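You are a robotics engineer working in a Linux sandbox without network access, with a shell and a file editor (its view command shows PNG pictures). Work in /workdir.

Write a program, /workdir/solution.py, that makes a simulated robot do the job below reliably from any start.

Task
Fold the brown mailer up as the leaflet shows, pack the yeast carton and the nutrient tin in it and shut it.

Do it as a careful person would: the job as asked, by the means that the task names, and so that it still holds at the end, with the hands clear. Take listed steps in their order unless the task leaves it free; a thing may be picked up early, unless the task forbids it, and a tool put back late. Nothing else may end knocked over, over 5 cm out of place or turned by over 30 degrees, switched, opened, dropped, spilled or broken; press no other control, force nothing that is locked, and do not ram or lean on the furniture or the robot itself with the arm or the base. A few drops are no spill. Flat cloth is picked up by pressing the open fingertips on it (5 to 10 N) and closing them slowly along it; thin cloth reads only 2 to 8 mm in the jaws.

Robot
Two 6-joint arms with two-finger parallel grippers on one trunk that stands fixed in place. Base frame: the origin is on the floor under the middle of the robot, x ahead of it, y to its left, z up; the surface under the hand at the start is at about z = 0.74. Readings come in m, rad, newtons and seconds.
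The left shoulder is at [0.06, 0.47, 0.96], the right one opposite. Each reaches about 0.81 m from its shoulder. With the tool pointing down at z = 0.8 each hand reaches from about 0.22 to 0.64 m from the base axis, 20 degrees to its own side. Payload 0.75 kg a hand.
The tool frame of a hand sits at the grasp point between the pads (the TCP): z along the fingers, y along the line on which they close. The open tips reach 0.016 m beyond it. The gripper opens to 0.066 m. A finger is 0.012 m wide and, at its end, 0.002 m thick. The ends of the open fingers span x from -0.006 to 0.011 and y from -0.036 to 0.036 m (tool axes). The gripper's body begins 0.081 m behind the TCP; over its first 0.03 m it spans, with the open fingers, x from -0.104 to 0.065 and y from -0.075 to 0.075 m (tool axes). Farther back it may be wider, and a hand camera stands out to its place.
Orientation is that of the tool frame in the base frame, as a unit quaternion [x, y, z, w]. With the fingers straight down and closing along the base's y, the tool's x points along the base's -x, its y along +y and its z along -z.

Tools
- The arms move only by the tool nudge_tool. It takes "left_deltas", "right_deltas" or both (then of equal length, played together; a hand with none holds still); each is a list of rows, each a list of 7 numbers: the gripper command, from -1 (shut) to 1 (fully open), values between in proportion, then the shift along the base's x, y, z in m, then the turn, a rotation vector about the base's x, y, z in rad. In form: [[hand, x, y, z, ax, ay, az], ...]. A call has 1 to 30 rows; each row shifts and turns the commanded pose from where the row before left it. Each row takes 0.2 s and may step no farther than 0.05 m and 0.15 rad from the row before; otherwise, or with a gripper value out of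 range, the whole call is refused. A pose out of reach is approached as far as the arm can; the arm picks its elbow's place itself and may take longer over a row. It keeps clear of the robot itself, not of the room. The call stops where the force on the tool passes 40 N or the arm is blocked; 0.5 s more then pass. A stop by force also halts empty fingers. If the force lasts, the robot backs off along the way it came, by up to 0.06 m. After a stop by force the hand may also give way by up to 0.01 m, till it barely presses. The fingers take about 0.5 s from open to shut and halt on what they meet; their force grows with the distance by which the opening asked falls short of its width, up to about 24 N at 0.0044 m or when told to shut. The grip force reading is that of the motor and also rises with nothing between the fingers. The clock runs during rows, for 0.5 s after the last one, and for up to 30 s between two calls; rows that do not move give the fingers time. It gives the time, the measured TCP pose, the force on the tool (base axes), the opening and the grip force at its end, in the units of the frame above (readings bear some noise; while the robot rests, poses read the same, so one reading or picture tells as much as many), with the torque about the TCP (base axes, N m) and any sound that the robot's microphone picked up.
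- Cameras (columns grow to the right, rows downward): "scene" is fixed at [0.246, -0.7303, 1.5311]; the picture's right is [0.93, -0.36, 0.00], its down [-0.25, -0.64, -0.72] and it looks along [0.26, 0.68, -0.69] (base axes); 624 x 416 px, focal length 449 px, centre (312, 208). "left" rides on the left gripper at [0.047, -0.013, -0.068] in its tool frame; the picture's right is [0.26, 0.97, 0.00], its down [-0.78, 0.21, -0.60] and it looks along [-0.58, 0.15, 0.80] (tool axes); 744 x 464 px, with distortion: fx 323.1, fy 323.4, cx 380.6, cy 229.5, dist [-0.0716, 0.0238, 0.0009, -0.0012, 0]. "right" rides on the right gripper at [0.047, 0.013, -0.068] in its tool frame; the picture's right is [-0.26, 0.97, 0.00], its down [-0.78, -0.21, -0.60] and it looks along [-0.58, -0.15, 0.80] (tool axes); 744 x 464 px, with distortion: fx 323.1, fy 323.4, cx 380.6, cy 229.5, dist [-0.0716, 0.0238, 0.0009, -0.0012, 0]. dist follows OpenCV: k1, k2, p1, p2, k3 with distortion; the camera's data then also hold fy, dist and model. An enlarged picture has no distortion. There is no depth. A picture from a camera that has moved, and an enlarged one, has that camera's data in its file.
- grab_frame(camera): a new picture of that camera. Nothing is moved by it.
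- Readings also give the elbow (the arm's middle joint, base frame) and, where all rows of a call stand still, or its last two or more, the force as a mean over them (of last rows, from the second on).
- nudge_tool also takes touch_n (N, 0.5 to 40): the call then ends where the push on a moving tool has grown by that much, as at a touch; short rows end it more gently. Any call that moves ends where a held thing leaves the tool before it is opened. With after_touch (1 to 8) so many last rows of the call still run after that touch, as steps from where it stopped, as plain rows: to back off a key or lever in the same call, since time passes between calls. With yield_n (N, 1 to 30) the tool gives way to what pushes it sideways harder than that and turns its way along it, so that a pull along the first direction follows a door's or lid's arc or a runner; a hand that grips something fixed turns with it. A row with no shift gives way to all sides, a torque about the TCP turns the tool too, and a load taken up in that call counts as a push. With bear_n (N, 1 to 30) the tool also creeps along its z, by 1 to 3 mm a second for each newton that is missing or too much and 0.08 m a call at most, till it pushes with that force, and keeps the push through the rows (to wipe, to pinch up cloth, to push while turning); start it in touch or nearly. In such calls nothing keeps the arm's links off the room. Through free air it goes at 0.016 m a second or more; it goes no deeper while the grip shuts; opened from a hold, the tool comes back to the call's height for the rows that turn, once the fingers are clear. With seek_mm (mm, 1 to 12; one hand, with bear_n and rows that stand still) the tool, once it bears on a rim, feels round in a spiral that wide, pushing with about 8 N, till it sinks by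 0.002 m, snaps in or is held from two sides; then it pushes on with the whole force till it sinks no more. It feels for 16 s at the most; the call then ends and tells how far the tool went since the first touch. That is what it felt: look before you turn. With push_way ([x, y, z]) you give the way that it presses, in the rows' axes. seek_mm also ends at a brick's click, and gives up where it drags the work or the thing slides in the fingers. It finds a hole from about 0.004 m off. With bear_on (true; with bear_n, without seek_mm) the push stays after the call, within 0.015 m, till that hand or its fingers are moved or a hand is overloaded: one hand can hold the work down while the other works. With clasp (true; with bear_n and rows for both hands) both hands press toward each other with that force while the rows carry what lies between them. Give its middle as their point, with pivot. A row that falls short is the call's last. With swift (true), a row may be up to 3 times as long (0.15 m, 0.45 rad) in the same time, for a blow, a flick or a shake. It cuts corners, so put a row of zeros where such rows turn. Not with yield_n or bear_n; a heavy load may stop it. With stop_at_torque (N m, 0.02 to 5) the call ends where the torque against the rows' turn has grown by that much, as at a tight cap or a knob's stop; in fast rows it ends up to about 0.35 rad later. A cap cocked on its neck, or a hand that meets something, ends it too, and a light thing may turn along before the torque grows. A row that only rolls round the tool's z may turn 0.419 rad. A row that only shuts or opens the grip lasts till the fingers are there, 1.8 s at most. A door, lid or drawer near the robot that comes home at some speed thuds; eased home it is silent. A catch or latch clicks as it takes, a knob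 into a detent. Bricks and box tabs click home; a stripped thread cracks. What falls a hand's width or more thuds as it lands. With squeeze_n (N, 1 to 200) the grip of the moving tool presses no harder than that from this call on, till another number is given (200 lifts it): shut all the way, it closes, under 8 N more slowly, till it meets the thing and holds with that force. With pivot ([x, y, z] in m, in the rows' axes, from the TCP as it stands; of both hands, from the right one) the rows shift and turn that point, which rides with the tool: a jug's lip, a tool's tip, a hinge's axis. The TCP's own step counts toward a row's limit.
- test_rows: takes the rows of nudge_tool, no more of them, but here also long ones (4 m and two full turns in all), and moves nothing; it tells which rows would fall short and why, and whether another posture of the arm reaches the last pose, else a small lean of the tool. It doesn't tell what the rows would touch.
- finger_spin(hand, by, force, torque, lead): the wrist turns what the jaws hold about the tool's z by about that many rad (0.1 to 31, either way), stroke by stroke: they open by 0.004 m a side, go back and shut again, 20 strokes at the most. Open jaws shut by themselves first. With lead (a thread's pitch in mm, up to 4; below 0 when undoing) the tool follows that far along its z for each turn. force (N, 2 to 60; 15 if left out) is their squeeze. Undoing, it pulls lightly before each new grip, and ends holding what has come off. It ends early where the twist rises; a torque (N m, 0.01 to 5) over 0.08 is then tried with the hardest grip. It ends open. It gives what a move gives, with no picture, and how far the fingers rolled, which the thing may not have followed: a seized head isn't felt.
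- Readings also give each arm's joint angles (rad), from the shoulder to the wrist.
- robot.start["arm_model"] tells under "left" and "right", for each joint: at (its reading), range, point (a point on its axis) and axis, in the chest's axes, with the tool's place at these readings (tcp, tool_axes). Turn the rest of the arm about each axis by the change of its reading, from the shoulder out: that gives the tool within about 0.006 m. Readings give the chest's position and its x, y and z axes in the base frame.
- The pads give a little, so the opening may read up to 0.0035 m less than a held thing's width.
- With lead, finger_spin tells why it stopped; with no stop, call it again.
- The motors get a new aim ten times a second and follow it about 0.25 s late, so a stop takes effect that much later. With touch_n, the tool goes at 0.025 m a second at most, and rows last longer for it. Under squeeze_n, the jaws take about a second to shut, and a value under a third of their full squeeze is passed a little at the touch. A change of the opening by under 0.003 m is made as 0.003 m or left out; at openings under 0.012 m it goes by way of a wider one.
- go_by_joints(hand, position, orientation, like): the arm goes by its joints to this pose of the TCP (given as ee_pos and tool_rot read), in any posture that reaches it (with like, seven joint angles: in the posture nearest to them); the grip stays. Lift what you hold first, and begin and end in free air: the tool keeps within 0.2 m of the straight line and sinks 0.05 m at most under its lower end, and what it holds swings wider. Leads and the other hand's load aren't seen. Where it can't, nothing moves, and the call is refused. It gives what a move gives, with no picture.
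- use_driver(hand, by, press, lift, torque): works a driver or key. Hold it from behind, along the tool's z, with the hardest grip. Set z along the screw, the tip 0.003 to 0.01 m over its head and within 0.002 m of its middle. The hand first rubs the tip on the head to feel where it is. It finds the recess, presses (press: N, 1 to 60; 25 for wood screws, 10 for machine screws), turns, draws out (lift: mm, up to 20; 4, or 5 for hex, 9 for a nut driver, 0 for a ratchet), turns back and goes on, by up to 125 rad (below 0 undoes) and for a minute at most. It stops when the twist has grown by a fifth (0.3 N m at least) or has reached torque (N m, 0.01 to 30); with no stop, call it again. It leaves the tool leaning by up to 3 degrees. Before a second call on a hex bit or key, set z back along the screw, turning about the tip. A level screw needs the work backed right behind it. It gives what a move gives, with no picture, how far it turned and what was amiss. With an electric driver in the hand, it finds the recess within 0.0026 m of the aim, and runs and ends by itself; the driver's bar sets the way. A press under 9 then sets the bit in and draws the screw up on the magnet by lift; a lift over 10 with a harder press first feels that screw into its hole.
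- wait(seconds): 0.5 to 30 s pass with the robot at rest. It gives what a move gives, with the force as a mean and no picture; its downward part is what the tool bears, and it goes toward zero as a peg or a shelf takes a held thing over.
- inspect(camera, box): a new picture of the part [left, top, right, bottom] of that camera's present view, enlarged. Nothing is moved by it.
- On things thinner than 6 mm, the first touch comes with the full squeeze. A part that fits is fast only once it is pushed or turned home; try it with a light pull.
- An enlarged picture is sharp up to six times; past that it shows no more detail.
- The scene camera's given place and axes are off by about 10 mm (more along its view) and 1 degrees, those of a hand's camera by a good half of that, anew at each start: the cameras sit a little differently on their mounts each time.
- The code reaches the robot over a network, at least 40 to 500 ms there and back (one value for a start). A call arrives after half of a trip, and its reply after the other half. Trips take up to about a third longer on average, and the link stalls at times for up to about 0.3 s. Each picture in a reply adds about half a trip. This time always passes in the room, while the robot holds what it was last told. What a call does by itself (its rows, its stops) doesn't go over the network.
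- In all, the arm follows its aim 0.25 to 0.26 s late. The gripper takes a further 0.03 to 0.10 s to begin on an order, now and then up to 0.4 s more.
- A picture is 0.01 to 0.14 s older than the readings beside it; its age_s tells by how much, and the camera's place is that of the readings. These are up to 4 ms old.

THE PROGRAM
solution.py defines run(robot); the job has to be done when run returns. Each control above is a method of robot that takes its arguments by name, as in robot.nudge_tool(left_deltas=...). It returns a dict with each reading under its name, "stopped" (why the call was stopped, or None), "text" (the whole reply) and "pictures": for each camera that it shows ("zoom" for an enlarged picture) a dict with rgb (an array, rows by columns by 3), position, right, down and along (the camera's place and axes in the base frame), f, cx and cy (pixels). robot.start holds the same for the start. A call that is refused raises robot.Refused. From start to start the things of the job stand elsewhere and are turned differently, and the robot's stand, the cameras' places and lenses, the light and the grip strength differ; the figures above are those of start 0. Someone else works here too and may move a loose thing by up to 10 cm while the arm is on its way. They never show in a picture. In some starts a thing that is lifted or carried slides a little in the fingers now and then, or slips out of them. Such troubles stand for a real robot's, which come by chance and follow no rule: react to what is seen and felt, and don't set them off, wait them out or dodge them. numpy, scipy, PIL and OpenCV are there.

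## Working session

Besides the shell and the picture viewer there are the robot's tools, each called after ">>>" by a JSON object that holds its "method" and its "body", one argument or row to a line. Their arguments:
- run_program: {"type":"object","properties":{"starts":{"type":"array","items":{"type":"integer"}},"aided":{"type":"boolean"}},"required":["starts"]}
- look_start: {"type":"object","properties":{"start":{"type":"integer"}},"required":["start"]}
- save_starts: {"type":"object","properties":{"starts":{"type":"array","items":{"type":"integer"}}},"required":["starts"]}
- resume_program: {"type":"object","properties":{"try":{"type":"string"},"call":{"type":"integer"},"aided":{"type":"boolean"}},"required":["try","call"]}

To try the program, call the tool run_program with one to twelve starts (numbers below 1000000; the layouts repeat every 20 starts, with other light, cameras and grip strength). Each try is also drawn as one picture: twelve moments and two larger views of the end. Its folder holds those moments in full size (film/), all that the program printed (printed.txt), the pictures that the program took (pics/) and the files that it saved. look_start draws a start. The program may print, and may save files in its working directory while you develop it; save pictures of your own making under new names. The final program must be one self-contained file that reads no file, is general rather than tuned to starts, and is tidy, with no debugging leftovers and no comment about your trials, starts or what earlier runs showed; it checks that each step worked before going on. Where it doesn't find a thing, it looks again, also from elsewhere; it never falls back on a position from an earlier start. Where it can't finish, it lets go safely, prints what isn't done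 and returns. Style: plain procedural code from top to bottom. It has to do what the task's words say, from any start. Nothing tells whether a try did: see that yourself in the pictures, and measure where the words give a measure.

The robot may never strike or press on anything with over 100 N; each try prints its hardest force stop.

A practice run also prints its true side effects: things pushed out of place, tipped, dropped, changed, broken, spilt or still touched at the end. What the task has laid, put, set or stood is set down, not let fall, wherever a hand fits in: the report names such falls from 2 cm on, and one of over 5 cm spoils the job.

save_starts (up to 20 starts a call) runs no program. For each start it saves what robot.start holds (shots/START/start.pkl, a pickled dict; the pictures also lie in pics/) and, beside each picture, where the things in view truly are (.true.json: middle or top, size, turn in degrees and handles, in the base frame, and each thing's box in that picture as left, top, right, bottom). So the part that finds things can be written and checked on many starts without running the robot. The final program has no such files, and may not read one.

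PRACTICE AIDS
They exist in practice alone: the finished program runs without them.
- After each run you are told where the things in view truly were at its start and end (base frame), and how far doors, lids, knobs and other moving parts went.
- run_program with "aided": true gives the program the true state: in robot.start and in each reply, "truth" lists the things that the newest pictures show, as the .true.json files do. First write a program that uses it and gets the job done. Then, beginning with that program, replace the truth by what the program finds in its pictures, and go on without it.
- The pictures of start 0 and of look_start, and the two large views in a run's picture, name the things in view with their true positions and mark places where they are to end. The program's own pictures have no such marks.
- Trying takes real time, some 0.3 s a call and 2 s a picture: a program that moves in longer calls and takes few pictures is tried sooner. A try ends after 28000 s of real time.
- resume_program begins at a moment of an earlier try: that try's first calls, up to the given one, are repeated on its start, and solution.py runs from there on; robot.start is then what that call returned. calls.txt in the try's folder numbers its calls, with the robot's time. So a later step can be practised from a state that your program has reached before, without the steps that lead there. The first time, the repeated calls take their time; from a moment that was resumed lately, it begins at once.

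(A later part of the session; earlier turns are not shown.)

```bash
cd /workdir && cat src/a_motion.py src/b_model.py
```

```text
"""Fold the mailer as its leaflet shows, pack the carton and the tin, and shut the lid.

Lengths are in metres, folds and leans in degrees. The mailer's frame has its origin on the table
under the middle of the base, u toward the lid, v to the left and z up.
"""
from types import SimpleNamespace

import cv2
import numpy as np
from scipy.optimize import least_squares
from scipy.spatial.transform import Rotation

HANDS = ("left", "right")
SIDE = {"left": 1, "right": -1}
OTHER = {"left": "right", "right": "left"}
TABLE = 0.74
UP = np.array([0.0, 0.0, 1.0])

# What the program knows: the robot, its last reply, the arms, the mailer's pose and its folds.
S = SimpleNamespace(robot=None, reply=None, arm={}, place=None, fold={})


class Unfinished(Exception):
    """A step could not be brought about."""


def turn(vector):
    return Rotation.from_rotvec(vector).as_matrix()


def turn_between(old, new):
    return Rotation.from_matrix(new @ old.T).as_rotvec()


def sin(degrees):
    return np.sin(np.radians(degrees))


def cos(degrees):
    return np.cos(np.radians(degrees))


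# ---------------------------------------------------------------- arms

JOINTS = [0, 1, 3, 4, 5, 6]
TIP = np.array([0.0, 0.0, 0.016])  # from the TCP to the middle between the fingertips
OPEN = 0.066
STIFFNESS = np.array([115, 160, 280, 70, 70, 20])  # N m per rad of lag behind the aim
STICTION = np.array([3, 16, 6, 3, 5, 3]) * 1e-3  # lag that a turning joint keeps
DEAD_BAND = np.array([1.2, 1.2, 1.5, 3, 2.5, 6]) * 1e-3
NO_LOAD = np.zeros(6)


def set_up_arm(hand):
    model = S.reply["arm_model"][hand]
    chest = np.array(S.reply["chest position"]).round(2)
    axes = np.array(model["axis"])[JOINTS]
    S.arm[hand] = SimpleNamespace(
        zero=np.array(model["at"])[JOINTS], limits=np.array(model["range"])[JOINTS],
        points=np.array(model["point"])[JOINTS] + chest, axes=axes / np.linalg.norm(axes, axis=1)[:, None],
        tcp=model["tcp"] + chest, tool=Rotation.from_matrix(np.transpose(model["tool_axes"])).as_matrix(),
        offset=np.zeros(6), mount=np.zeros(6), sag=np.array([0, -0.018, -0.005, 0, 0, 0]), gap=OPEN)
    restart_aim(hand)


def forward(arm, q):
    """Fingertip middle, tool axes and Jacobian at the joint angles q."""
    R, t, points, axes = np.eye(3), np.zeros(3), [], []
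    for point, axis, step in zip(arm.points, arm.axes, turn(arm.axes * (q - arm.zero)[:, None])):
        points.append(R @ point + t)
        axes.append(R @ axis)
        t, R = t + R @ (point - step @ point), R @ step
    p = R @ (arm.tcp + arm.tool @ TIP) + t
    return p, R @ arm.tool, np.vstack([np.cross(axes, p - np.array(points)).T, np.transpose(axes)])


def inverse(arm, p, R, q):
    for _ in range(40):
        at, axes, J = forward(arm, q)
        miss = np.r_[p - at, turn_between(axes, R)]
        if np.abs(miss).max() < 1e-5:
            return q
        step = np.linalg.solve(J.T @ J + 1e-6 * np.eye(6), J.T @ miss)
        q = q + step * min(1, 0.3 / np.abs(step).max())
    raise Unfinished("a pose lies out of the arm's reach")


def read_pose(hand):
    R = Rotation.from_quat(S.reply[hand + "_tool_rot"]).as_matrix()
    return S.reply[hand + "_ee_pos"] + R @ TIP, R


def motors(hand):
    return inverse(S.arm[hand], *read_pose(hand), np.array(S.reply[hand + "_joint angles"])[JOINTS])


def true_pose(hand):
    return forward(S.arm[hand], motors(hand) + S.arm[hand].offset)[:2]


def restart_aim(hand):
    """Take the arm as it stands for what it was told."""
    arm = S.arm[hand]
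    p, R = true_pose(hand)
    arm.told, arm.q, arm.stuck, arm.way = read_pose(hand), motors(hand), motors(hand), np.zeros(6)
    arm.goal = dict(p=p, R=R, gap=arm.gap, load=NO_LOAD)


def take_post(hand, p, R, wrist=1):
    """Go by the joints to a pose in free air, the wrist bent the usual way (1) or the other (-1).
    From then on the arm's commanded pose is known exactly."""
    arm = S.arm[hand]
    q = inverse(arm, p, R, np.array([-SIDE[hand] * 0.8, 0.3, 1.4, 0, 1, 0]))
    if q[4] * wrist < 0:
        q[3:] = q[3] + np.pi, -q[4], q[5] + np.pi
    like = np.insert((q + np.pi) % (2 * np.pi) - np.pi, 2, 0)
    S.reply = S.robot.go_by_joints(hand=hand, position=(p - R @ TIP).tolist(), orientation=Rotation.from_matrix(R).as_quat().tolist(), like=like.tolist())
    restart_aim(hand)
    arm.told = (p, R)


def route(hand, *stops, step=0.04):
    """Evenly spaced waypoints through the stops; a stop names what changes of p, R, gap and load."""
    points, last = [], S.arm[hand].goal
    for stop in stops:
        goal = {**last, **stop}
        swing = turn_between(last["R"], goal["R"])
        pace = goal.pop("step", step)
        count = int(max(np.linalg.norm(goal["p"] - last["p"]) / pace, np.linalg.norm(swing) / min(0.13, 8 * pace),
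                        np.linalg.norm(goal["load"] - last["load"]) / 3) + 0.999) or 1
        for share in np.arange(1, count + 1) / count:
            point = {key: last[key] + (goal[key] - last[key]) * share for key in ("p", "gap", "load")}
            points.append(dict(point, R=turn(swing * share) @ last["R"], fold=goal.get("fold")))
        last = goal
    return points


def rows_for(hand, points):
    """Rows that aim past each waypoint by what the soft joints lag under friction, weight and load."""
    arm, rows = S.arm[hand], []
    for point in points:
        arm.q = inverse(arm, point["p"], point["R"], arm.q + arm.offset) - arm.offset
        ahead = arm.q - arm.stuck
        turning = (np.abs(ahead) > DEAD_BAND) | (ahead * arm.way > 1e-4)
        arm.way, arm.stuck = np.where(turning, np.sign(ahead), arm.way), np.where(turning, arm.q, arm.stuck)
        arm.turned |= turning
        torque = forward(arm, arm.q)[2].T @ point["load"]
        p, R, _ = forward(arm, arm.stuck + arm.sag + STICTION * arm.way + torque / STIFFNESS)
        shift, swing = p - R @ TIP - arm.told[0] + arm.told[1] @ TIP, turn_between(arm.told[1], R)
        count = int(max(np.linalg.norm(shift) / 0.049, np.linalg.norm(swing) / 0.149)) + 1
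        grip = np.clip(2 * point["gap"] / OPEN - 1, -1, 1)
        rows += [np.r_[grip, shift / count, swing / count].tolist()] * count
        arm.told, arm.goal, arm.gap = (p, R), point, point["gap"]
    return rows


def follow(routes, rest=0, **options):
    """Play the hands' routes together and rest for so many rows. Gives what was heard and said."""
    for hand in routes:
        S.arm[hand].turned = np.zeros(6, bool)
    rows = {hand: rows_for(hand, points) for hand, points in routes.items()}
    count, text = max(map(len, rows.values())) + rest, ""
    for own in rows.values():
        own += [[own[-1][0]] + [0.0] * 6] * (count - len(own))
    for first in range(0, count, 30):
        S.reply = S.robot.nudge_tool(**{hand + "_deltas": own[first:first + 30] for hand, own in rows.items()}, **options)
        text += S.reply["text"]
        for hand in routes:
            S.arm[hand].turned &= hand + " hand out of reach" not in S.reply["text"]
        if S.reply["stopped"]:
            for hand in routes:
                restart_aim(hand)
            break
    return text


def move(hand, *stops, step=0.04, rest=0, **options):
    return follow({hand: route(hand, *stops, step=step)}, rest, **options)


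def settle(*hands, within=0.001):
    """In free air, learn the arms' sag from where they rest, and correct until they are at their goals."""
    for _ in range(4):
        off = []
        for hand in hands:
            arm, q = S.arm[hand], motors(hand)
            arm.sag = arm.sag + 0.7 * arm.turned * np.clip(arm.stuck - q, -0.02, 0.02)
            arm.stuck, arm.turned = q, np.zeros(6, bool)
            if np.linalg.norm(true_pose(hand)[0] - arm.goal["p"]) > within:
                off.append(hand)
        if not off:
            return
        follow({hand: [S.arm[hand].goal] for hand in off}, rest=1)


def arrive(hand, *stops, within=0.001):
    move(hand, *stops, rest=2)
    settle(hand, within=within)


def attitude(heading, lean=(0, 0)):
    """Tool pointing down, its camera looking toward heading, then leant so that the fingers point
    by lean = (along x, along y) degrees away from the vertical."""
    down = np.diag([-1.0, 1.0, -1.0])
    return turn(np.radians([lean[1], -lean[0], 0])) @ turn(UP * np.radians(heading)) @ down


# ---------------------------------------------------------------- the mailer's shape

BOARD = 0.0029


def arc(u, v, radius, start, end, count):
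    return [(u + radius * cos(a), v + radius * sin(a)) for a in np.linspace(start, end, count)]


def die_cut():
    """Each panel's parent, a point of its crease, the way it extends and its outline (given in mm)."""
    def mirrored(half, by):
        return half + [(u * by[0], v * by[1]) for u, v in half[::-1]]

    panels = {"base": (None, (0, 0), (1, 0), mirrored([(-61.5, 93.3), (61.5, 93.3)], (1, -1)))}
    for name, parent, u, half in (
            ("front", "base", -61.5, [(-61.5, 90), (-121.7, 90)] + arc(-121.7, 0, 10.6, 90, 15, 4)),
            ("back", "base", 61.5, [(61.5, 90), (121.7, 90), (121.7, 83.6), (122.8, 83.6)]),
            ("lid", "back", 122.8, [(122.8, 82), (242.4, 82)]),
            ("tuck", "lid", 242.4, [(242.4, 76.9)] + arc(274.5, 56, 20.9, 90, 0, 5))):
        panels[name] = (parent, (u, 0), (np.sign(u), 0), mirrored(half, (1, -1)))
    ear = [(64.4, 90), (64.4, 142.4), (68, 146.4), (103.9, 146.4), (117.6, 121.6), (119.5, 90)]
    wing = [(124.2, 82), (130, 98.9), (143.7, 113.3), (158.2, 123.8), (174.9, 133.1), (216.3, 133.1), (234.2, 82)]
    inner = [(58.4, 161.1), (55.5, 218.7), (43.8, 218.7), (42.2, 221.8), (22.2, 221.8), (20.6, 218.7)]
    for hand, s in SIDE.items():
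        for name, parent, outline in (
                ("front ear", "front", [(-u, v) for u, v in ear]), ("back ear", "back", ear), ("wing", "lid", wing),
                ("outer", "base", mirrored([(61.5, 93.3), (62.6, 99), (62.6, 154.1)], (-1, 1))),
                ("top", hand + " outer", mirrored([(58.4, 154.1), (58.4, 161.1)], (-1, 1))),
                ("inner", hand + " top", mirrored(inner, (-1, 1)))):
            panels[hand + " " + name] = (parent, (0, s * outline[0][1]), (0, s), [(u, s * v) for u, v in outline])
    return {name: SimpleNamespace(parent=parent, crease=np.r_[at, 0] / 1000, way=np.r_[way, 0.0], outline=np.array(outline) / 1000)
            for name, (parent, at, way, outline) in panels.items()}


PANELS = die_cut()
NAMES = list(PANELS)
SLOTS = [np.array([(19.3, 83.8), (45.1, 83.8), (45.1, 88.6), (19.3, 88.6)]) * (a, b) / 1000 for a in (1, -1) for b in (1, -1)]
SHAPES = list(enumerate(panel.outline for panel in PANELS.values()))


def chart_cell(points):
    return np.clip(np.round((points[..., :2] + (0.13, 0.23)) * 4000), 0, (1759, 1839)).astype(np.int32)


def draw_chart():
    """The flat blank as a raster of panel numbers."""
    chart = np.full((1840, 1760), -1, np.int16)
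    for number, outline in SHAPES + [(-1, slot) for slot in SLOTS]:
        cv2.fillPoly(chart, [chart_cell(outline)], number)
    return chart


CHART = draw_chart()


def panel_at(points):
    cell = chart_cell(points)
    return CHART[cell[..., 1], cell[..., 0]]


def sample_edges():
    """Points along the cut edges, with their panel, their direction and their outward normal."""
    rows = []
    for number, outline in SHAPES + [(0, slot) for slot in SLOTS]:
        for a, b in zip(outline, np.roll(outline, -1, 0)):
            length = np.linalg.norm(b - a)
            count, along = round(length / 0.003), (b - a) / length
            for point in a + np.outer((np.arange(count) + 0.5) / max(count, 1), b - a):
                for out in (along[::-1] * (1, -1), along[::-1] * (-1, 1)):
                    if panel_at(point + 0.0007 * out) < 0:
                        rows.append(np.r_[point, 0, along, 0, out, 0, number])
    rows = np.array(rows)
    return SimpleNamespace(at=rows[:, :3], along=rows[:, 3:6], out=rows[:, 6:9], panel=rows[:, 9].astype(int))


EDGES = sample_edges()


def box_axes(place=None):
    return turn(UP * (S.place if place is None else place)[2])


def spot(u, v, z=0.0):
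    """A point of the mailer's frame in the robot's."""
    return np.r_[S.place[:2], TABLE] + box_axes() @ (u, v, z)


def panel_poses(place, fold):
    """For each panel, the rotation and shift that take it from the flat blank to where it is."""
    poses = {"base": (box_axes(place), np.r_[place[:2], TABLE + BOARD / 2])}
    for name in NAMES[1:]:
        panel = PANELS[name]
        R, t = poses[panel.parent]
        bend = turn(np.radians(fold[name]) * np.array([panel.way[1], -panel.way[0], 0]))
        poses[name] = (R @ bend, t + R @ (panel.crease - bend @ panel.crease))
    return np.array([R for R, _ in poses.values()]), np.array([t for _, t in poses.values()])


def cast(origin, rays, poses):
    """The first panel that each ray meets (-1 for none), and how far away."""
    first, nearest = np.full(len(rays), -1), np.full(len(rays), 9.0)
    for number, (R, t) in enumerate(zip(*poses)):
        o, d = (origin - t) @ R, rays @ R
        far = (np.sign(o[2]) * BOARD / 2 - o[2]) / (d[:, 2] + 1e-12)
        hit = (panel_at(o + d * far[:, None]) == number) & (far > 0) & (far < nearest)
        first[hit], nearest[hit] = number, far[hit]
    return first, nearest
```

```bash
cd /workdir && cat src/c_vision.py src/d_prepare.py
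```

```text
# ---------------------------------------------------------------- seeing

def box_corners(x, y, z):
    return np.array([(a, b, c) for a in x for b in y for c in z], float)


def hand_hulls(gap):
    """Convex pieces of a hand, measured from the middle between its fingertips: two fingers, then the body."""
    fingers = [np.vstack([box_corners((-wide, wide), (s * gap / 2, s * (gap / 2 + thick)), (z,))
                          for z, wide, thick in ((0, 0.006, 0.003), (-0.066, 0.03, 0.028), (-0.097, 0.035, 0.045))])
               for s in (1, -1)]
    return fingers + [box_corners((-0.104, 0.065), (-0.075, 0.075), (-0.097, -0.16)),
                      box_corners((-0.05, 0.05), (-0.05, 0.05), (-0.16, -0.25))]


def pixels(view, points):
    x, y, z = np.moveaxis((points - view.origin) @ view.axes, -1, 0)
    x, y = x / np.maximum(z, 1e-3), y / np.maximum(z, 1e-3)
    r = np.minimum(x * x + y * y, 2.5)
    k1, k2, p1, p2, _ = view.dist
    gain = 1 + k1 * r + k2 * r * r
    bent = np.stack([x * gain + 2 * p1 * x * y + p2 * (r + 2 * x * x), y * gain + 2 * p2 * x * y + p1 * (r + 2 * y * y)], -1)
    return np.where(z[..., None] > 0.01, bent * view.K.diagonal()[:2] + view.K[:2, 2], -999)


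def rays_through(view, points):
    flat = cv2.undistortPointsIter(points.reshape(-1, 1, 2).astype(float), view.K, view.dist, None, None, (3, 12, 1e-6))
    return np.c_[flat[:, 0], np.ones(len(flat))] @ view.axes.T


def pick(image, points, outside=0):
    points = np.atleast_2d(points.T).T.astype(np.float32)
    grid = points if points.ndim == 3 else points[:, None]
    values = cv2.remap(image, grid[..., 0], grid[..., 1], cv2.INTER_LINEAR, borderValue=outside)
    return values if points.ndim == 3 else values[:, 0]


def camera_pose(view, offset, mount):
    p, R, _ = forward(S.arm[view.camera], view.q + offset)
    return p + R @ (view.seat + mount[:3]), R @ turn(mount[3:]) @ view.seat_axes


def make_view(camera, picture):
    """A picture with its camera's best known pose, a measure of brownness and a mask of the hands."""
    rgb = picture["rgb"].astype(np.float32)
    warmth = np.clip(rgb[..., 0] - rgb[..., 2], 0, None)
    view = SimpleNamespace(
        camera=camera, rgb=rgb, origin=np.array(picture["position"]), dist=np.array(picture.get("dist", np.zeros(5))),
        axes=Rotation.from_matrix(np.c_[picture["right"], picture["down"], picture["along"]]).as_matrix(),
        K=np.array([[picture["f"], 0, picture["cx"]], [0, picture.get("fy", picture["f"]), picture["cy"]], [0, 0, 1]]),
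        brown=np.minimum(rgb[..., 0], 20 + 5 * warmth), hidden=np.zeros(rgb.shape[:2], np.uint8))
    if camera in HANDS:
        p, R = read_pose(camera)
        view.q, view.seat, view.seat_axes = motors(camera), (view.origin - p) @ R, R.T @ view.axes
        view.origin, view.axes = camera_pose(view, S.arm[camera].offset, S.arm[camera].mount)
    for hand in HANDS:
        p, R = true_pose(hand)
        for hull in hand_hulls(S.reply[hand + "_finger_gap"])[:2 if hand == camera else 4]:
            cloud = np.vstack([hull[:, None] * share + hull * (1 - share) for share in (0.25, 0.5)]).reshape(-1, 3)
            corners = pixels(view, cloud @ R.T + p)
            corners = corners[corners[:, 0] != -999]
            if len(corners):
                outline = cv2.convexHull(np.clip(corners, -4000, 4000).astype(np.int32))
                cv2.fillConvexPoly(view.hidden, outline, 1)
                cv2.polylines(view.hidden, [outline], True, 1, 14)
    return view


def look(camera):
    return make_view(camera, S.robot.grab_frame(camera=camera)["pictures"][camera])


def is_card(rgb):
    r, g, b = np.moveaxis(rgb, -1, 0)
    return (r > 45) & (r - b > 0.17 * r) & (g > 0.6 * r) & (g < 1.04 * r) & (g > b)


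def edge_points(poses, origin, which):
    """Edge samples on the faces that look toward origin, with their directions and outward normals."""
    R, t = poses[0][EDGES.panel[which]], poses[1][EDGES.panel[which]]
    at, along, out = (np.einsum("nij,nj->ni", R, part[which]) for part in (EDGES.at, EDGES.along, EDGES.out))
    facing = np.sign(np.sum((origin - at - t) * R[:, :, 2], 1))
    return at + t + R[:, :, 2] * facing[:, None] * BOARD / 2, along, out


def match_edges(view, poses, reach):
    """Find the card's rim in the picture, within reach pixels of where it should show against the table."""
    at, along, out = edge_points(poses, view.origin, slice(None))
    p = pixels(view, at)
    which = np.flatnonzero(pick(view.hidden, p, outside=1) == 0)
    if not len(which):
        return SimpleNamespace(which=which, at=p[:0], normal=p[:0], sought=0)
    p, tangent = p[which], pixels(view, at[which] + 1e-4 * along[which]) - p[which]
    tangent /= np.linalg.norm(tangent, axis=1)[:, None] + 1e-12
    normal = tangent[:, ::-1] * (1, -1)
    normal *= np.sign(np.sum(normal * (pixels(view, at[which] + 1e-4 * out[which]) - p), 1))[:, None]
    free = cast(view.origin, rays_through(view, p - 2 * normal), poses)[0] == EDGES.panel[which]
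    free &= cast(view.origin, rays_through(view, p + 3 * normal), poses)[0] < 0
    steps = np.arange(-reach - 2, reach + 2.1, 0.5)
    line = p[:, None] + normal[:, None] * steps[:, None]
    profile = sum(pick(view.brown, line + tangent[:, None] * aside) for aside in (-1.5, 0, 1.5)) / 3
    drop = (profile[:, :-4] - profile[:, 4:]) * (pick(view.hidden, line[:, 2:-2], outside=1) == 0)
    best = np.clip(np.argmax(drop * (1 - 0.3 * (steps[2:-2] / reach) ** 2), 1), 1, drop.shape[1] - 2)
    a, b, c = (drop[np.arange(len(best)), best + k] for k in (-1, 0, 1))
    shift = steps[best + 2] - 0.35 + 0.5 * np.clip(0.5 * (a - c) / np.minimum(a - 2 * b + c, -1e-6), -1, 1)
    found = free & (b > 12)
    return SimpleNamespace(which=which[found], at=(p + normal * shift[:, None])[found], normal=normal[found], sought=free.sum())


def fit_mailer(views, place, fold, loose, slack, reaches):
    """Fit the mailer's place and the loose folds to the views. loose gives each fold's doubt in degrees, slack
    that of the place and of the cameras' positions and axes. The views keep their fitted poses."""
    names = list(loose)
    doubt = np.r_[slack[0], slack[0], 6 * slack[0], [loose[name] for name in names], np.tile(np.repeat(slack[1:], 3), len(views))]
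    given = [(view.origin, view.axes) for view in views]

    def apply(x):
        for view, (origin, axes), change in zip(views, given, x[3 + len(names):].reshape(-1, 6)):
            view.origin, view.axes = origin + change[:3], turn(change[3:]) @ axes
        return place + x[:3], {**fold, **{name: fold[name] + change for name, change in zip(names, x[3:])}}

    def misses(x):
        poses = panel_poses(*apply(x * doubt))
        return np.concatenate([np.sum((pixels(view, edge_points(poses, view.origin, m.which)[0]) - m.at) * m.normal, 1)
                               for view, m in zip(views, matches)])

    x = np.zeros(len(doubt))
    for reach in reaches:
        poses = panel_poses(*apply(x * doubt))
        matches = [match_edges(view, poses, reach) for view in views]
        miss = misses(x)
        J = np.array([(misses(x + 1e-3 * unit) - miss) / 1e-3 for unit in np.eye(len(x))]).T
        step = np.zeros(len(x))
        for width in (0.7, 0.5, 0.3, 0.2):
            weight = 0.25 / (1 + ((miss + J @ step) / (reach * width)) ** 2) ** 2
            step = -np.linalg.solve(J.T @ (J * weight[:, None]) + np.eye(len(x)), J.T @ (weight * miss) + x)
        x = x + step
    near = np.abs(misses(x)) < 1.2
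    hits = np.bincount(EDGES.panel[np.concatenate([m.which for m in matches])[near]], minlength=len(NAMES))
    place, fold = apply(x * doubt)
    return SimpleNamespace(place=place, fold=fold, hits=dict(zip(NAMES, hits)), count=near.sum(),
                           share=near.sum() / max(1, sum(m.sought for m in matches)))


def find_blank(views):
    """Search the table for the flat blank's shape."""
    cell = 0.004
    x, y = np.meshgrid(np.arange(-0.2, 0.9, cell), np.arange(-0.7, 0.7, cell), indexing="ij")
    votes = np.zeros(x.shape, np.float32)
    for view in views:
        p = pixels(view, np.stack([x, y, np.full(x.shape, TABLE)], -1))
        trust = 1 if view.camera in HANDS else 0.3
        votes += trust * np.where(is_card(pick(view.rgb, p)), 1, -0.5) * (pick(view.hidden, p, outside=1) == 0)
    around = np.stack(np.meshgrid(*[np.arange(-80, 81) * cell] * 2, 0, indexing="ij"), -1)[:, :, 0]
    best = (-np.inf, None)
    for yaw in np.radians(np.arange(-90, 91, 3)):
        shape = (panel_at(around @ turn(UP * yaw)) >= 0).astype(np.float32)
        score = cv2.matchTemplate(votes, 1.5 * shape - 0.5 * cv2.dilate(shape, np.ones((11, 11))), cv2.TM_CCORR)
        i, j = np.unravel_index(score.argmax(), score.shape)
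        if score[i, j] > best[0]:
            best = (score[i, j], np.array([x[i + 80, 0], y[0, j + 80], yaw]))
    return best[1]


def calibrate(views):
    """From views of the flat blank, find each arm's joint offsets, each camera's seat and the blank's place."""
    seen = []
    for view in views:
        fit = fit_mailer([view], S.place, S.fold, {}, (1e-6, 0.02, 0.1), (40, 30, 20, 12, 8, 5, 3, 3))
        if fit.count > 120 and fit.share > 0.75:
            seen.append(view)
    if min(sum(view.camera == hand for view in seen) for hand in HANDS) < 4:
        return False
    doubt = np.r_[np.tile(np.r_[0.012, 0.008, 0.008, 0.03, 0.015, 0.02, [0.004] * 3, [0.008] * 3], 2), 0.02, 0.02, 0.05]
    middle = spot(0, 0)

    def misses(x):
        y, parts = x * doubt, [0.4 * x]
        for view in seen:
            own = y[12 * HANDS.index(view.camera):]
            origin, axes = camera_pose(view, own[:6], own[6:12])
            moved = turn(UP * y[26])
            error = turn_between(moved @ view.axes, axes)
            shift = origin - (middle + moved @ (view.origin - middle) + (y[24], y[25], 0))
            parts += [1000 * (shift + np.cross(error, 0.13 * axes[:, 2])), 100 * error]
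        return np.concatenate(parts)

    y = least_squares(misses, np.zeros(27), loss="soft_l1").x * doubt
    for hand, own in zip(HANDS, y[:24].reshape(2, 12)):
        arm = S.arm[hand]
        arm.offset, arm.mount = own[:6], own[6:]
        arm.goal = dict(arm.goal, **dict(zip("pR", forward(arm, arm.q + arm.offset))))
    S.place = S.place + y[24:]
    return True


# ---------------------------------------------------------------- getting ready

FAR_PLACE, NEAR_PLACE = np.array([0.38, 0.07, 0.0]), np.array([0.332, 0.07, 0.0])


def grip_pose(heading, lean=(0, 0)):
    """An attitude given in the mailer's frame."""
    return box_axes() @ attitude(heading, lean)


def pushing(force, arm=(0, 0, 0)):
    """The load of a force put out at the end of arm, counted from between the fingertips."""
    return np.r_[force, np.cross(arm, force)]


def pressing(force):
    return pushing(-force * UP)


def aside(hand):
    return dict(p=np.array([0.28, SIDE[hand] * 0.27 + 0.06, TABLE + 0.2]), R=attitude(-SIDE[hand] * 60), gap=OPEN)


def locate_blank():
    follow({hand: route(hand, aside(hand)) for hand in HANDS}, rest=2)
    views = [look(camera) for camera in ("scene",) + HANDS]
    S.place = find_blank(views)
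    fit = fit_mailer(views[1:], S.place, S.fold, {}, (0.02, 0.006, 0.03), (30, 20, 12, 8, 5, 3))
    S.place = fit.place
    return fit.count > 150 and fit.share > 0.6


def slide_blank(place):
    """Press the blank with both hands and slide it to where both reach all of it."""
    start = S.place
    holds = {hand: turn(-UP * start[2] / 2) @ (-0.02, SIDE[hand] * 0.1, BOARD) for hand in HANDS}
    follow({hand: route(hand, dict(p=spot(*holds[hand]) + 0.05 * UP, R=attitude(0, (0, -SIDE[hand] * 8)), gap=0),
                        dict(p=spot(*holds[hand]) + 0.015 * UP)) for hand in HANDS}, rest=2)
    settle(*HANDS, within=0.003)
    stops = {hand: [dict(p=spot(*holds[hand]), step=0.004), dict(load=pressing(6))] for hand in HANDS}
    count = int(max(np.linalg.norm(place[:2] - start[:2]) / 0.006, abs(start[2]) / 0.04)) + 1
    for share in np.arange(1, count + 1) / count:
        S.place = start + (place - start) * share
        for hand in HANDS:
            way = spot(*holds[hand]) - stops[hand][0]["p"]
            drag = np.r_[3 * way / (np.linalg.norm(way) + 0.005), 0, 0, 0]
            stops[hand].append(dict(p=spot(*holds[hand]), load=pressing(6) + drag))
    follow({hand: route(hand, *stops[hand]) for hand in HANDS}, rest=2)
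    follow({hand: route(hand, dict(load=NO_LOAD), dict(p=spot(*holds[hand]) + 0.05 * UP, step=0.015)) for hand in HANDS})


# Fingertip place (u, v, z), heading and lean of the left hand for each calibration view; the right hand mirrors them.
SURVEY = (((-0.05, 0.16, 0.13), -45, (0, 0)), ((-0.06, 0.13, 0.07), 0, (-15, -25)), ((0.04, 0.19, 0.08), -90, (25, 10)),
          ((0.12, 0.13, 0.10), -150, (10, -10)), ((0.05, 0.13, 0.07), -100, (-15, -25)), ((0.0, 0.2, 0.07), -70, (5, -40)))


def survey():
    views = []
    for (u, v, z), heading, lean in SURVEY:
        follow({hand: route(hand, dict(p=spot(u, s * v, z), R=grip_pose(s * heading, (lean[0], s * lean[1])), gap=OPEN))
                for hand, s in SIDE.items()}, rest=4)
        views += [look(hand) for hand in HANDS]
    return views


def begin(robot):
    S.robot, S.reply, S.fold = robot, robot.start, dict.fromkeys(NAMES[1:], 0.0)
    for hand in HANDS:
        set_up_arm(hand)
```

```bash
cd /workdir && cat src/e_fold.py hz.py chk.py solution.py t5.py
```

```text
# ---------------------------------------------------------------- ways to fold

def finger_skin():
    """Points on the shut fingers, measured from their tip."""
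    ring = np.array([(a, b) for a in np.linspace(-1, 1, 7) for b in np.linspace(-1, 1, 5) if max(abs(a), abs(b)) == 1])
    return np.vstack([np.c_[ring * (0.006 + 0.33 * back, 0.0025 + 0.31 * back), np.full(len(ring), -back)]
                      for back in np.arange(0, 0.066, 0.001)])


SKIN = finger_skin()


def panel_pose(name, folds):
    rotations, shifts = panel_poses(S.place, {**S.fold, **folds})
    return rotations[NAMES.index(name)], shifts[NAMES.index(name)]


def between(keys, step):
    """Rows of numbers between the key rows, at most step apart in their first column."""
    keys = np.array(keys, float)
    rows = [np.linspace(a, b, int(abs(b[0] - a[0]) / step) + 2)[1:] for a, b in zip(keys, keys[1:])]
    return np.vstack([keys[:1]] + rows)


def hold(hand, u, v, heading, lean=(0, 0), force=16):
    """Press the mailer on the table with the tips of the open fingers."""
    down = dict(p=spot(u, v, BOARD + 0.006 * sin(np.hypot(*lean))), R=grip_pose(heading, lean), gap=OPEN)
    arrive(hand, dict(down, p=down["p"] - 0.09 * down["R"][:, 2]), dict(p=down["p"] + 0.01 * UP, step=0.02), within=0.002)
    move(hand, dict(down, step=0.004), dict(load=pressing(force)))


def work(hand, *stops, rest=0, **options):
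    """Move one hand while the other, which holds the mailer down, braces against its push."""
    points, held, braces = route(hand, *stops), S.arm[OTHER[hand]].goal, []
    for point in points:
        push = point["load"] + pushing(point["load"][:3], point["p"] - held["p"]) * (0, 0, 0, 1, 1, 1)
        braces.append(dict(held, load=np.where((1, 1, 0, 0, 0, 1), -0.7 * push, held["load"])))
    return follow({hand: points, OTHER[hand]: braces}, rest, **options)


def let_go(hand):
    goal = S.arm[hand].goal
    move(hand, dict(load=NO_LOAD), dict(p=goal["p"] - 0.07 * goal["R"][:, 2], step=0.02))


def toe_past(hand, point, way):
    """How far the pad of the finger that faces along way has got past the point."""
    p, R = true_pose(hand)
    toe = p - R[:, 1] * np.sign(R[:, 1] @ way) * S.reply[hand + "_finger_gap"] / 2
    print('toe', (local(toe) * 1000), 'past %.1f' % ((toe - point) @ way * 1000), 'g%.1f/%.0f' % (S.reply[hand + '_finger_gap'] * 1000, S.reply[hand + '_finger_force']))
    return (toe - point) @ way


def glance(hand, loose=()):
    """Correct the mailer's place, and the loose folds, by what this hand's camera sees."""
    fit = fit_mailer([look(hand)], S.place, S.fold, dict(loose), (0.003, 0.0003, 0.002), (16, 10, 6, 4, 3))
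    print('glance', (fit.place - S.place) * [1000, 1000, 57.3], np.array([fit.fold[n] for n in dict(loose)]), fit.count, round(fit.share, 2), angs())
    if fit.count > 60 and fit.share > 0.6:
        S.place, S.fold = fit.place, fit.fold


def lever(hand, crease, edge, heading, clear, top=45):
    """Break a flat panel's crease: one finger presses inside it, the other takes the cut edge, and the hand tips over."""
    way = PANELS[crease].way

    def posed(angle, weight, lifting, gap=None):
        R, t = panel_pose(crease, {crease: angle})
        pad = spot(*(np.r_[edge, BOARD] + (clear - OPEN) * way)) + 0.002 * sin(angle) * UP
        span = R @ np.r_[edge, -0.0012] + t - pad
        half = span / np.linalg.norm(span) * (gap or np.linalg.norm(span)) / 2
        tool = grip_pose(heading, np.degrees(np.arctan2(span[2], span @ box_axes() @ way)) * way[:2])
        return dict(p=pad + half, R=tool, gap=gap or 0.045, load=pushing(-weight * UP, -half) + pushing(lifting * R[:, 2], half), fold={crease: angle})

    flat = posed(0, 0, 0, OPEN)
    arrive(hand, dict(flat, p=flat["p"] + 0.07 * UP), dict(p=flat["p"] + 0.03 * UP, step=0.02), within=0.003)
    glance(hand)
    flat = posed(0, 0, 0, OPEN)
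    arrive(hand, dict(flat, p=flat["p"] + 0.007 * UP, step=0.01))
    toe_past(hand, spot(*edge), -box_axes() @ way)
    move(hand, dict(flat, step=0.003), posed(0, 15, 0, OPEN))
    toe_past(hand, spot(*edge), -box_axes() @ way)
    for lifting in (0, 3, 6):
        move(hand, posed(0, 15, lifting), rest=4, squeeze_n=10)
        if toe_past(hand, spot(*edge), -box_axes() @ way) > -0.0005:
            break
    look(hand)
    move(hand, *[posed(angle, 15, np.interp(angle, (0, 10, 30), (1, 4, 2))) for angle in np.r_[1.5, 3, 6, np.arange(10, top + 1, 5)]], rest=2)
    look(hand)
    rep(top, hand)
    end = posed(top, 0, 0, OPEN)
    move(hand, end, dict(p=end["p"] - 0.03 * end["R"][:, 2], step=0.01), dict(p=end["p"] + 0.1 * UP, R=flat["R"], step=0.03), squeeze_n=200)


def pry(hand, crease, panel, edge, way, facing, bite, top):
    """Raise a panel: the closing finger bites on its cut edge, along way, and lifts it by friction."""
    way = np.r_[way, 0] / np.linalg.norm(way)

    def rim(angle):
        R, t = panel_pose(panel, {crease: angle})
        return R @ np.r_[edge, -BOARD / 2] + t

    def posed(angle, gap, force, clear=0.004):
        tool = grip_pose(np.degrees(np.arctan2(way[1], way[0])) + facing, 10 * way[:2])
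        inward = box_axes() @ (way * cos(10) + UP * sin(10))
        toe = rim(angle) + under * tool[:, 2] - clear * box_axes() @ way
        return dict(p=toe + inward * OPEN / 2, R=tool, gap=gap, load=pushing(box_axes() @ force, -inward * OPEN / 2), fold={crease: angle})

    under = 0
    beside = posed(S.fold[crease], OPEN, 0 * UP)
    arrive(hand, dict(beside, p=beside["p"] + 0.06 * UP), dict(p=beside["p"] + 0.03 * UP, step=0.02), within=0.003)
    glance(hand, {crease: 4})
    start = S.fold[crease]
    under = np.clip(rim(start)[2] - TABLE, 0, 0.018)
    beside = posed(start, OPEN, 0 * UP)
    arrive(hand, dict(beside, p=beside["p"] + 0.006 * UP, step=0.01), within=0.0015)
    move(hand, dict(beside, step=0.003), posed(start, OPEN, -4 * UP * (under < 0.004)), rest=1)
    work(hand, posed(start, 0.03, 0.5 * bite * way), rest=8, squeeze_n=bite / 2)
    top = top if under > 0.004 else 32
    for part in np.array_split(np.r_[start + 1, start + 2, np.arange(start + 4, top + 1, 4)], 1 + (top > 40)):
        work(hand, *[dict(posed(angle, 0.03, 0.5 * bite * way + UP), step=0.005) for angle in part], rest=3)
        look(hand);rep('pry', hand)
    work(hand, *[posed(angle, OPEN, 0 * UP, 0.008) for angle in np.linspace(top, 0.5 * top, 5)], squeeze_n=200)
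    move(hand, dict(p=S.arm[hand].goal["p"] + box_axes() @ (0, 0.05 * SIDE[hand], 0.02), step=0.02))


def sweep(hand, crease, panel, edge, heading, bite, end, sway=(0, 0), way=None):
    """Raise a panel with the pad of one open finger, first by friction on its cut edge, then from behind."""
    start, length = S.fold[crease], (edge - PANELS[crease].crease[:2]) @ PANELS[crease].way[:2]
    way = -PANELS[crease].way if way is None else np.r_[way, 0]
    first = np.clip(length * sin(start) - 0.001, 0, 0.012)

    def posed(angle, force, clear=0.0):
        R, t = panel_pose(panel, {crease: angle})
        tilt = np.interp(angle, (40, 90), (8, 0))
        aslant = np.interp(angle, (50, 150), sway)
        tool = grip_pose(heading, (tilt * way + aslant * np.cross(UP, way))[:2])
        inward = box_axes() @ (way * cos(tilt) + UP * sin(tilt))
        under = np.interp(angle, (45, 90), (first, 0.015)) * (-tool[:, 2] if angle + tilt < 90 else -R @ way)
        toe = R @ np.r_[edge, -BOARD / 2] + t - under - clear * box_axes() @ way + 0.005 * abs(sin(aslant)) * UP
        return dict(p=toe + inward * OPEN / 2, R=tool, gap=OPEN, load=pushing(box_axes() @ force, -inward * OPEN / 2), fold={crease: angle})

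    beside = posed(start, 0 * UP, 0.005)
    arrive(hand, dict(beside, p=beside["p"] + 0.07 * UP), dict(p=beside["p"] + 0.008 * UP, step=0.02), within=0.0015)
    work(hand, dict(beside, step=0.003))
    if first < 0.004:
        work(hand, posed(start, -4 * UP, 0.005), rest=1)
        toe_past(hand, spot(*edge), box_axes() @ way)
        for weight in (3, 0, -3):
            work(hand, dict(posed(start, bite * way - weight * UP), step=0.002), rest=2)
            if toe_past(hand, spot(*edge), box_axes() @ way) > -0.001:
                break
    for a0, a1 in ((0, 100), (100, 170)):
        if a0 < end and a1 > start:
            work(hand, *[posed(angle, np.interp(angle, (15, 45), (bite, 2)) * way + np.interp(angle, (0, 10, 40, 90, 150), (0, 1.5, 1, 0, -2.5)) * UP)
                 for angle in np.linspace(max(a0, start), min(end, a1), 16)[1:]], rest=2)
            look(hand);rep(min(end, a1), hand)
    move(hand, {}, rest=59 * (end > 60))
    back = [posed(angle, 0 * UP, 0.004) for angle in np.linspace(end, 0.5 * end, 6)]
    work(hand, *back, dict(p=back[-1]["p"] + 0.08 * UP, step=0.02))


def pinching(panel, folds, at, toward, facing):
    """The hand's pose with a panel between its pads: the tips at a point of the flat blank, the fingers pointing toward."""
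    R, t = panel_pose(panel, folds)
    y, z = facing * UP, np.array([cos(toward), sin(toward), 0])
    return dict(p=R @ np.r_[at, 0] + t, R=R @ np.c_[np.cross(y, z), y, z], fold=folds)


def twist(hand, panel, at, toward, facing, top, wrist=1):
    """Pinch a flap, turn it about its crease, hold it there to set, and ease it back to where it rests."""
    def posed(angle):
        return pinching(panel, {panel: angle}, at, toward, facing)

    start = posed(S.fold[panel])
    before = dict(start, p=start["p"] - 0.045 * start["R"][:, 2], gap=0.03)
    if wrist < 0:
        take_post(hand, start["p"] - 0.06 * start["R"][:, 2] + 0.06 * UP, start["R"], wrist)
    arrive(hand, dict(before, p=before["p"] + 0.06 * UP), before, within=0.003)
    glance(hand, {PANELS[panel].parent: 3, panel: 5})
    first = S.fold[panel]
    arrive(hand, dict(posed(first), step=0.01), within=0.0015)
    move(hand, dict(gap=0), rest=4)
    for part in np.array_split(np.linspace(first, top, 24), 2):
        move(hand, *map(posed, part), rest=1)
        look(hand);rep(part[-1], hand)
    move(hand, {}, rest=18)
    move(hand, *map(posed, np.linspace(top, 0.62 * (top - 5), 9)))
    move(hand, dict(gap=0.024), rest=3)
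    end = S.arm[hand].goal
    move(hand, dict(p=end["p"] - 0.03 * end["R"][:, 2], step=0.015), dict(p=end["p"] - 0.03 * end["R"][:, 2] + 0.06 * UP))


def against(panel, folds, at, R):
    """Where the tip of the shut fingers is when they touch the panel's outer face, with the tip over the point at."""
    axes, t = panel_pose(panel, folds)
    skin = SKIN @ R.T @ axes + np.r_[at, 0]
    over = panel_at(skin) == NAMES.index(panel)
    return axes @ np.r_[at, -skin[over, 2].max(initial=0) - BOARD / 2] + t, axes[:, 2]


def push(hand, panel, at, R, top, force):
    """Fold a flap further with the shut fingers, hold it there to set, and ease it back."""
    def posed(angle, clear=0.0):
        p, inward = against(panel, {panel: angle}, at, R)
        return dict(p=p - clear * inward, R=R, gap=0, load=pushing(force * inward * (clear == 0)), fold={panel: angle})

    beside = posed(S.fold[panel], 0.009)
    arrive(hand, dict(beside, p=beside["p"] + 0.09 * UP), dict(p=beside["p"] + 0.04 * UP), within=0.003)
    glance(hand, {PANELS[panel].parent: 3, panel: 8})
    arrive(hand, dict(posed(S.fold[panel], 0.009), step=0.02), within=0.002)
    work(hand, *map(posed, np.linspace(S.fold[panel], top, 16)), rest=20)
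    look(hand);rep(top, hand)
    back = [posed(angle, 0.006) for angle in np.linspace(top, 0.55 * top, 8)]
    work(hand, *back, dict(p=back[-1]["p"] + 0.08 * UP, step=0.02))


def fold_ear(hand, wall, top=152):
    s, ear = SIDE[hand], f"{hand} {wall} ear"
    if wall == "front":
        twist(hand, ear, (-0.0995, s * 0.132), s * 12, -s, top)
    else:
        twist(hand, ear, (0.102, s * 0.130), 180 + s * LB, -s, TB, -1)
        S.fold[ear] = 0.62 * (TB - 5)
        take_post(hand, spot(0, s * 0.15, 0.15), grip_pose(-s * 90, (30, 0)))
        push(hand, ear, (0.09, s * 0.134), grip_pose(-s * 90, (30, 0)), top, 1)


LB,TB=46,95
"""dev harness: loads src/*.py as one module, counts calls, keeps truth, snapshots state at marks"""
import glob, pickle, copy, types, sys, numpy as np, cv2, time
np.set_printoptions(precision=1,suppress=True,linewidth=170)
C=types.ModuleType('core');sys.modules['core']=C
for f in sorted(glob.glob('/workdir/src/*.py')): exec(compile(open(f).read(),f,'exec'),C.__dict__)
globals().update({k:v for k,v in C.__dict__.items() if not k.startswith('__')})
D=types.SimpleNamespace(n=0,truth={},seen=[],marks={},views=[],log=[])
class Proxy:
    def __init__(s,r): s.r=r;s.start=r.start;s.Refused=r.Refused;upd(r.start)
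    def __getattr__(s,k):
        def f(**kw):
            r=getattr(s.r,k)(**kw);D.n+=1;upd(r)
            if r.get('stopped'): print('STOP #%d'%D.n,r['stopped'][:120])
            for l in r['text'].split('\n'):
                if any(w in l.lower() for w in('sound','click','thud','short','heard')): print('TXT #%d'%D.n,l[:160])
            if k=='nudge_tool': D.log.append((D.n,{h:dict(goal=a.goal,told=a.told,sag=a.sag,way=a.way,q=a.q) for h,a in S.arm.items()},{k:v for k,v in r.items() if k not in('pictures','truth','text')}))
            return r
        return f
def upd(r):
    if r.get('truth'):
        for t in r['truth']: D.truth[t['name'].replace('brown mailer ','')]=t
        D.seen=[t['name'].replace('brown mailer ','') for t in r['truth']]
_mv=C.make_view
def _make_view(camera,picture):
    v=_mv(camera,picture);D.views.append((D.n,camera,picture,dict(S.reply,pictures=None,truth=None),copy.deepcopy((S.arm,S.place,S.fold)),copy.deepcopy(D.truth),list(D.seen)));return v
C.make_view=_make_view
def start(robot,run=None,label=None):
    if run is None: C.begin(Proxy(robot));return
    st=pickle.load(open(glob.glob('/workdir/runs/%03d*/marks.pkl'%run)[0],'rb'))[label]
    S.__dict__.update(st['S']);D.n=st['n'];D.truth=st['truth'];S.robot=Proxy(robot)
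    if abs(robot.start['time']-S.reply['time'])>1e-3: print('RESUME MISMATCH: use call',D.n,robot.start['time'],S.reply['time'])
def mark(label):
    st={k:v for k,v in S.__dict__.items() if k!='robot'};st['reply']={k:v for k,v in S.reply.items() if k not in('pictures','truth')}
    D.marks[label]=copy.deepcopy(dict(S=st,n=D.n,truth=D.truth));print('MARK',label,'#%d'%D.n,'t=%d'%S.reply['time']);save()
def save():
    pickle.dump(D.marks,open('marks.pkl','wb'));pickle.dump(D.views,open('views.pkl','wb'));pickle.dump(D.log,open('log.pkl','wb'))
SHORT={'front wall':'F','back wall':'B','lid':'Lid','tuck flap':'Tk'}
def angs(T=None,seen=None):
    T=T or D.truth;o=['%s=%.0f'%(SHORT.get(n,''.join(w[0] for w in n.split()[:3])),T[n]['now']) for n in (seen or D.seen) if abs(T[n].get('now',0))>0.9]
    m=T.get('brown mailer')
    return ' '.join(sorted(o))+(' @%d,%d,%d'%(m['centre'][0]*1000,m['centre'][1]*1000,m['yaw']+90)+(' tilt%s'%m['tilt'] if m['tilt'] else '') if m else '')
def local(p): return (p-spot(0,0))@box_axes()
def rep(tag,*hs):
    print(tag,'#%d'%D.n,*[h[0]+str((local(true_pose(h)[0])*1000).round().astype(int)).replace('  ',' ')+'g%.0f/%.0f'%(S.reply[h+'_finger_gap']*1000,S.reply[h+'_finger_force']) for h in hs],angs())
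def peek(u=0,v=0,z=0.04,w=200):
    "scene zoom round a point of the mailer's frame"
    if not hasattr(S,'scene'):
        p=S.robot.grab_frame(camera='scene')['pictures']['scene'];S.scene={k:v for k,v in p.items() if k!='rgb'}
    p=S.scene;d=spot(u,v,z)-p['position'];c=np.array([d@p['right'],d@p['down']])*p['f']/(d@p['along'])+[p['cx'],p['cy']];h=w*2/3
    l=np.clip(c[0]-w/2,0,624-w);t=np.clip(c[1]-h/2,0,416-h);S.robot.inspect(camera='scene',box=[int(l),int(t),int(l+w),int(t+h)])
def overlay(view,place=None,fold=None,reach=3):
    im=view.rgb[...,::-1].astype('u1').copy();poses=panel_poses(S.place if place is None else place,fold or S.fold)
    im[view.hidden>0,0]=110
    for p in pixels(view,edge_points(poses,view.origin,slice(None))[0]): cv2.circle(im,(int(p[0]*16),int(p[1]*16)),14,(0,0,255),-1,cv2.LINE_AA,4)
    for p in match_edges(view,poses,reach).at: cv2.circle(im,(int(p[0]*16),int(p[1]*16)),14,(0,255,0),-1,cv2.LINE_AA,4)
    return im
def load_views(run):
    "yields (n, view, truth, seen) with S set as it was"
    for n,camera,picture,reply,(arm,place,fold),T,seen in pickle.load(open(glob.glob('/workdir/runs/%03d*/views.pkl'%run)[0] if isinstance(run,int) else run+'/views.pkl','rb')):
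        S.reply,S.arm,S.place,S.fold=reply,arm,place,fold
        yield n,_mv(camera,picture),T,seen
def sheet(ims,cols=3,w=500,out='/workdir/v/s1.png'):
    ims=[cv2.resize(i,(w,int(w*0.624)),interpolation=cv2.INTER_AREA) for i in ims];ims+=[ims[0]*0]*(-len(ims)%cols)
    cv2.imwrite(out,np.vstack([np.hstack(ims[i:i+cols]) for i in range(0,len(ims),cols)]))
C.rep=rep;C.peek=peek;C.mark=mark;C.D=D;C.angs=angs;C.local=local
TN={'front':'front wall','back':'back wall','lid':'lid','tuck':'tuck flap'}
for h in HANDS: TN.update({h+' front ear':h+' front ear',h+' back ear':h+' back ear',h+' wing':h+' lid wing',h+' outer':h+' outer wall',h+' top':h+' wall top',h+' inner':h+' inner wall'})
def sync(place=True):
    "aided: take folds (and place) from the truth"
    if getattr(D,'fake',0): return
    S.robot.grab_frame(camera='scene')
    for n,t in TN.items():
        if t in D.truth: S.fold[n]=D.truth[t]['now']
    m=D.truth['brown mailer'];yaw=np.radians(m['yaw']+90)
    if place: S.place=np.array([m['centre'][0],m['centre'][1],yaw])
    print('sync #%d'%D.n,angs(seen=[t for t in TN.values() if t in D.truth]),'unseen',[SHORT.get(t,''.join(w[0] for w in t.split())) for t in TN.values() if t not in D.seen])
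C.sync=sync

def refit(loose={}):
    vs=[look(h) for h in HANDS];f=fit_mailer(vs,S.place,S.fold,loose,(0.01,0.0007,0.003),(25,16,10,6,4,3,3));S.place,S.fold=f.place,f.fold
    print('fit',S.place*[1000,1000,57.3],np.array([S.fold[n] for n in loose]),f.count,round(f.share,2),angs())
def home(): follow({h:route(h,aside(h)) for h in HANDS},rest=3)
C.TN=TN
"""offline clearance checker: run steps against a kinematic fake robot"""
from hz import *
from scipy.spatial import cKDTree
def boxpts(x,y,z,d=0.008):
    g=np.stack(np.meshgrid(*[np.linspace(a,b,int(abs(b-a)/d)+2) for a,b in (x,y,z)],indexing='ij'),-1)
    m=np.ones(g.shape[:3],bool);m[1:-1,1:-1,1:-1]=0;return g[m]
def fingers(gap):
    o=[]
    for s in (1,-1):
        o.append(np.array([(a*(0.006+0.33*min(b,.07)),s*(gap/2+c*(0.0025+0.31*min(b,.07))),-b) for b in np.arange(0,0.097,0.003) for a in np.linspace(-1,1,5) for c in (0,1)]))
    return o
BODY=np.vstack([boxpts((-.018,.018),(-.075,.075),(-.097,-.125)),boxpts((-.04,.04),(-.04,.04),(-.1,-.25)),boxpts((0,.065),(-.03,.03),(-.085,-.135)),boxpts((-.104,0),(-.025,.025),(-.11,-.16))])
GRID=np.stack(np.meshgrid(np.arange(-.125,.3,.003),np.arange(-.225,.225,.003),0,indexing='ij'),-1).reshape(-1,3);GP=panel_at(GRID);GRID,GP=GRID[GP>=0],GP[GP>=0]
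W={}
def note(k,v,info):
    if k not in W or v<W[k][0]: W[k]=(v,info)
def check(hand,pt):
    a=S.arm[hand];p,R=pt['p'],pt['R'];h=hand[0]
    if pt.get('fold'): S.fold.update(pt['fold'])
    info=' '.join('%.0f'%v for v in (pt.get('fold') or {}).values()) or str((local(p)*1000).round().astype(int))
    body=BODY@R.T+p;fs=[f@R.T+p for f in fingers(pt['gap'])];allp=np.vstack([body]+fs)
    note(h+' body/table',body[:,2].min()-TABLE,info)
    note(h+' keepout',np.maximum(allp[:,0]-.172,allp[:,2]-.85).min(),info)
    lim=np.minimum(a.q-a.limits[:,0],a.limits[:,1]-a.q);lim[2]=a.q[2]-0.35;lim[4]=min(lim[4],abs(a.q[4])-0.1);j=lim.argmin();note(h+' joint',lim[j],'j%d '%j+info)
    Rs,ts=panel_poses(S.place,S.fold);card=np.einsum('nij,nj->ni',Rs[GP],GRID)+ts[GP];T=cKDTree(card)
    far=np.vstack([body]+[f[len(f)//6:] for f in fs])
    d,i=T.query(far,distance_upper_bound=0.03)
    for n in set(GP[i[np.isfinite(d)]]):
        m=np.isfinite(d);dd=d[m][GP[i[m]]==n].min()
        if dd<0.012 and (card[GP==n][:,2].max()>TABLE+0.01): note(h+' '+NAMES[n],dd,info)
    o=S.arm[OTHER[hand]].goal;ob=np.vstack([BODY]+fingers(o['gap']))@o['R'].T+o['p']
    note('hands',cKDTree(ob[::2]).query(allp[::3])[0].min(),h+' '+info)
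def fake_follow(routes,rest=0,**k):
    for i in range(max(map(len,routes.values()))):
        for hand,pts in routes.items():
            if i<len(pts):
                S.arm[hand].turned=np.zeros(6,bool)
                old=copy.copy(S.arm[hand])
                try:
                    C.rows_for(hand,[pts[i]])
                    if S.arm[hand].q[2]<0.05 or np.abs(S.arm[hand].q-old.q).max()>1.2: raise Unfinished()
                except Unfinished: note(hand[0]+' REACH',-1,str(local(pts[i]['p'])*1000)+str(pts[i].get('fold')));S.arm[hand]=old;old.goal=pts[i];continue
                check(hand,pts[i])
    return ''
def fake_post(hand,p,R,wrist=1):
    a=S.arm[hand];q=inverse(a,p,R,np.array([-SIDE[hand]*0.8,0.3,1.4,0,1,0]))
    if q[4]*wrist<0: q[3:]=q[3]+np.pi,-q[4],q[5]+np.pi
    a.q=a.stuck=(q+np.pi)%(2*np.pi)-np.pi;a.told=(p,R);a.goal=dict(a.goal,p=p,R=R)
def report(tag):
    LIM={'body/table':.03,'keepout':.025,'joint':.25,'hands':.04}
    print(tag,'|','; '.join('%s %d @%s'%(k,v*1000,i) for k,(v,i) in W.items() if v<LIM.get(k[2:],LIM.get(k,.012))));W.clear()
def fake(place,fold={}):
    st=pickle.load(open('/workdir/runs/019_start11/marks.pkl','rb'))['cal'];S.__dict__.update(st['S']);D.fake=1
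    for a in S.arm.values(): a.offset=a.offset*0
    S.place=np.array(place,float);S.fold.update(fold);C.follow=fake_follow;C.take_post=fake_post
    C.angs=lambda:'';S.reply=dict(S.reply,left_finger_gap=.05,right_finger_gap=.05)
    for f in ('settle','rep','peek','look','mark','glance','print','toe_past'): setattr(C,f,lambda *a,**k:0)
    fake_follow({h:route(h,aside(h)) for h in HANDS});W.clear()
import sys,re; sys.path.insert(0,'/workdir')
from hz import *
def run(robot):
    start(robot,32,'near')
    hold('right',0.0,0.01,90,(0,25))
    pry('left','back','left wing',(0.2260,0.105),(-0.944,-0.33),90,9,50)
    let_go('right');home();refit({'front':3,'back':15,'lid':4});mark('pried')
    if S.fold['back']<8: return
    slide_blank(FAR_PLACE);home();refit({'front':3,'back':3,'lid':2})
    hold('right',0.0,-0.19,-90,(0,15))
    sweep('left','front','front',(-0.1217,-0.025),90,3,150,(0,-15))
    move('left',dict(p=spot(0.1,0.16,0.17)));glance('left',{'back':2})
    sweep('left','back','left wing',(0.2260,0.105),90,3,156,(20,10))
    let_go('right');home()
    sync(0);refit({'front':5,'back':5,'lid':3});mark('walls')
    for h in HANDS:
        s=SIDE[h]
        hold(OTHER[h],0.0,-s*0.135,s*90,(0,s*25))
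        move(h,dict(p=spot(-0.02,s*0.2,0.14),R=grip_pose(-s*90)))
        push(h,h+' front ear',h+' front ear',mirrored(h,FRONT_EAR))
        let_go(OTHER[h]);home();sync(0);refit()
    mark('fears')
from chk import *
for fe in (0,90):
 for C.LB in (44,48):
  for h in HANDS[:]:
    fake(NEAR_PLACE,{'front':86,'back':86,'left front ear':fe,'right front ear':fe})
    o=OTHER[h];s=SIDE[h]
    C.hold(o,0.0,-s*0.19,s*90,(0,s*20));W.clear()
    C.fold_ear(h,'back');report(h+str((fe,C.LB)))
fake(NEAR_PLACE,dict(back=7))
C.hold('right',0.0,0.01,90,(0,25));report('hold')
C.pry('left','back','left wing',(0.2260,0.105),(-0.944,-0.33),90,8,68);report('back')
```

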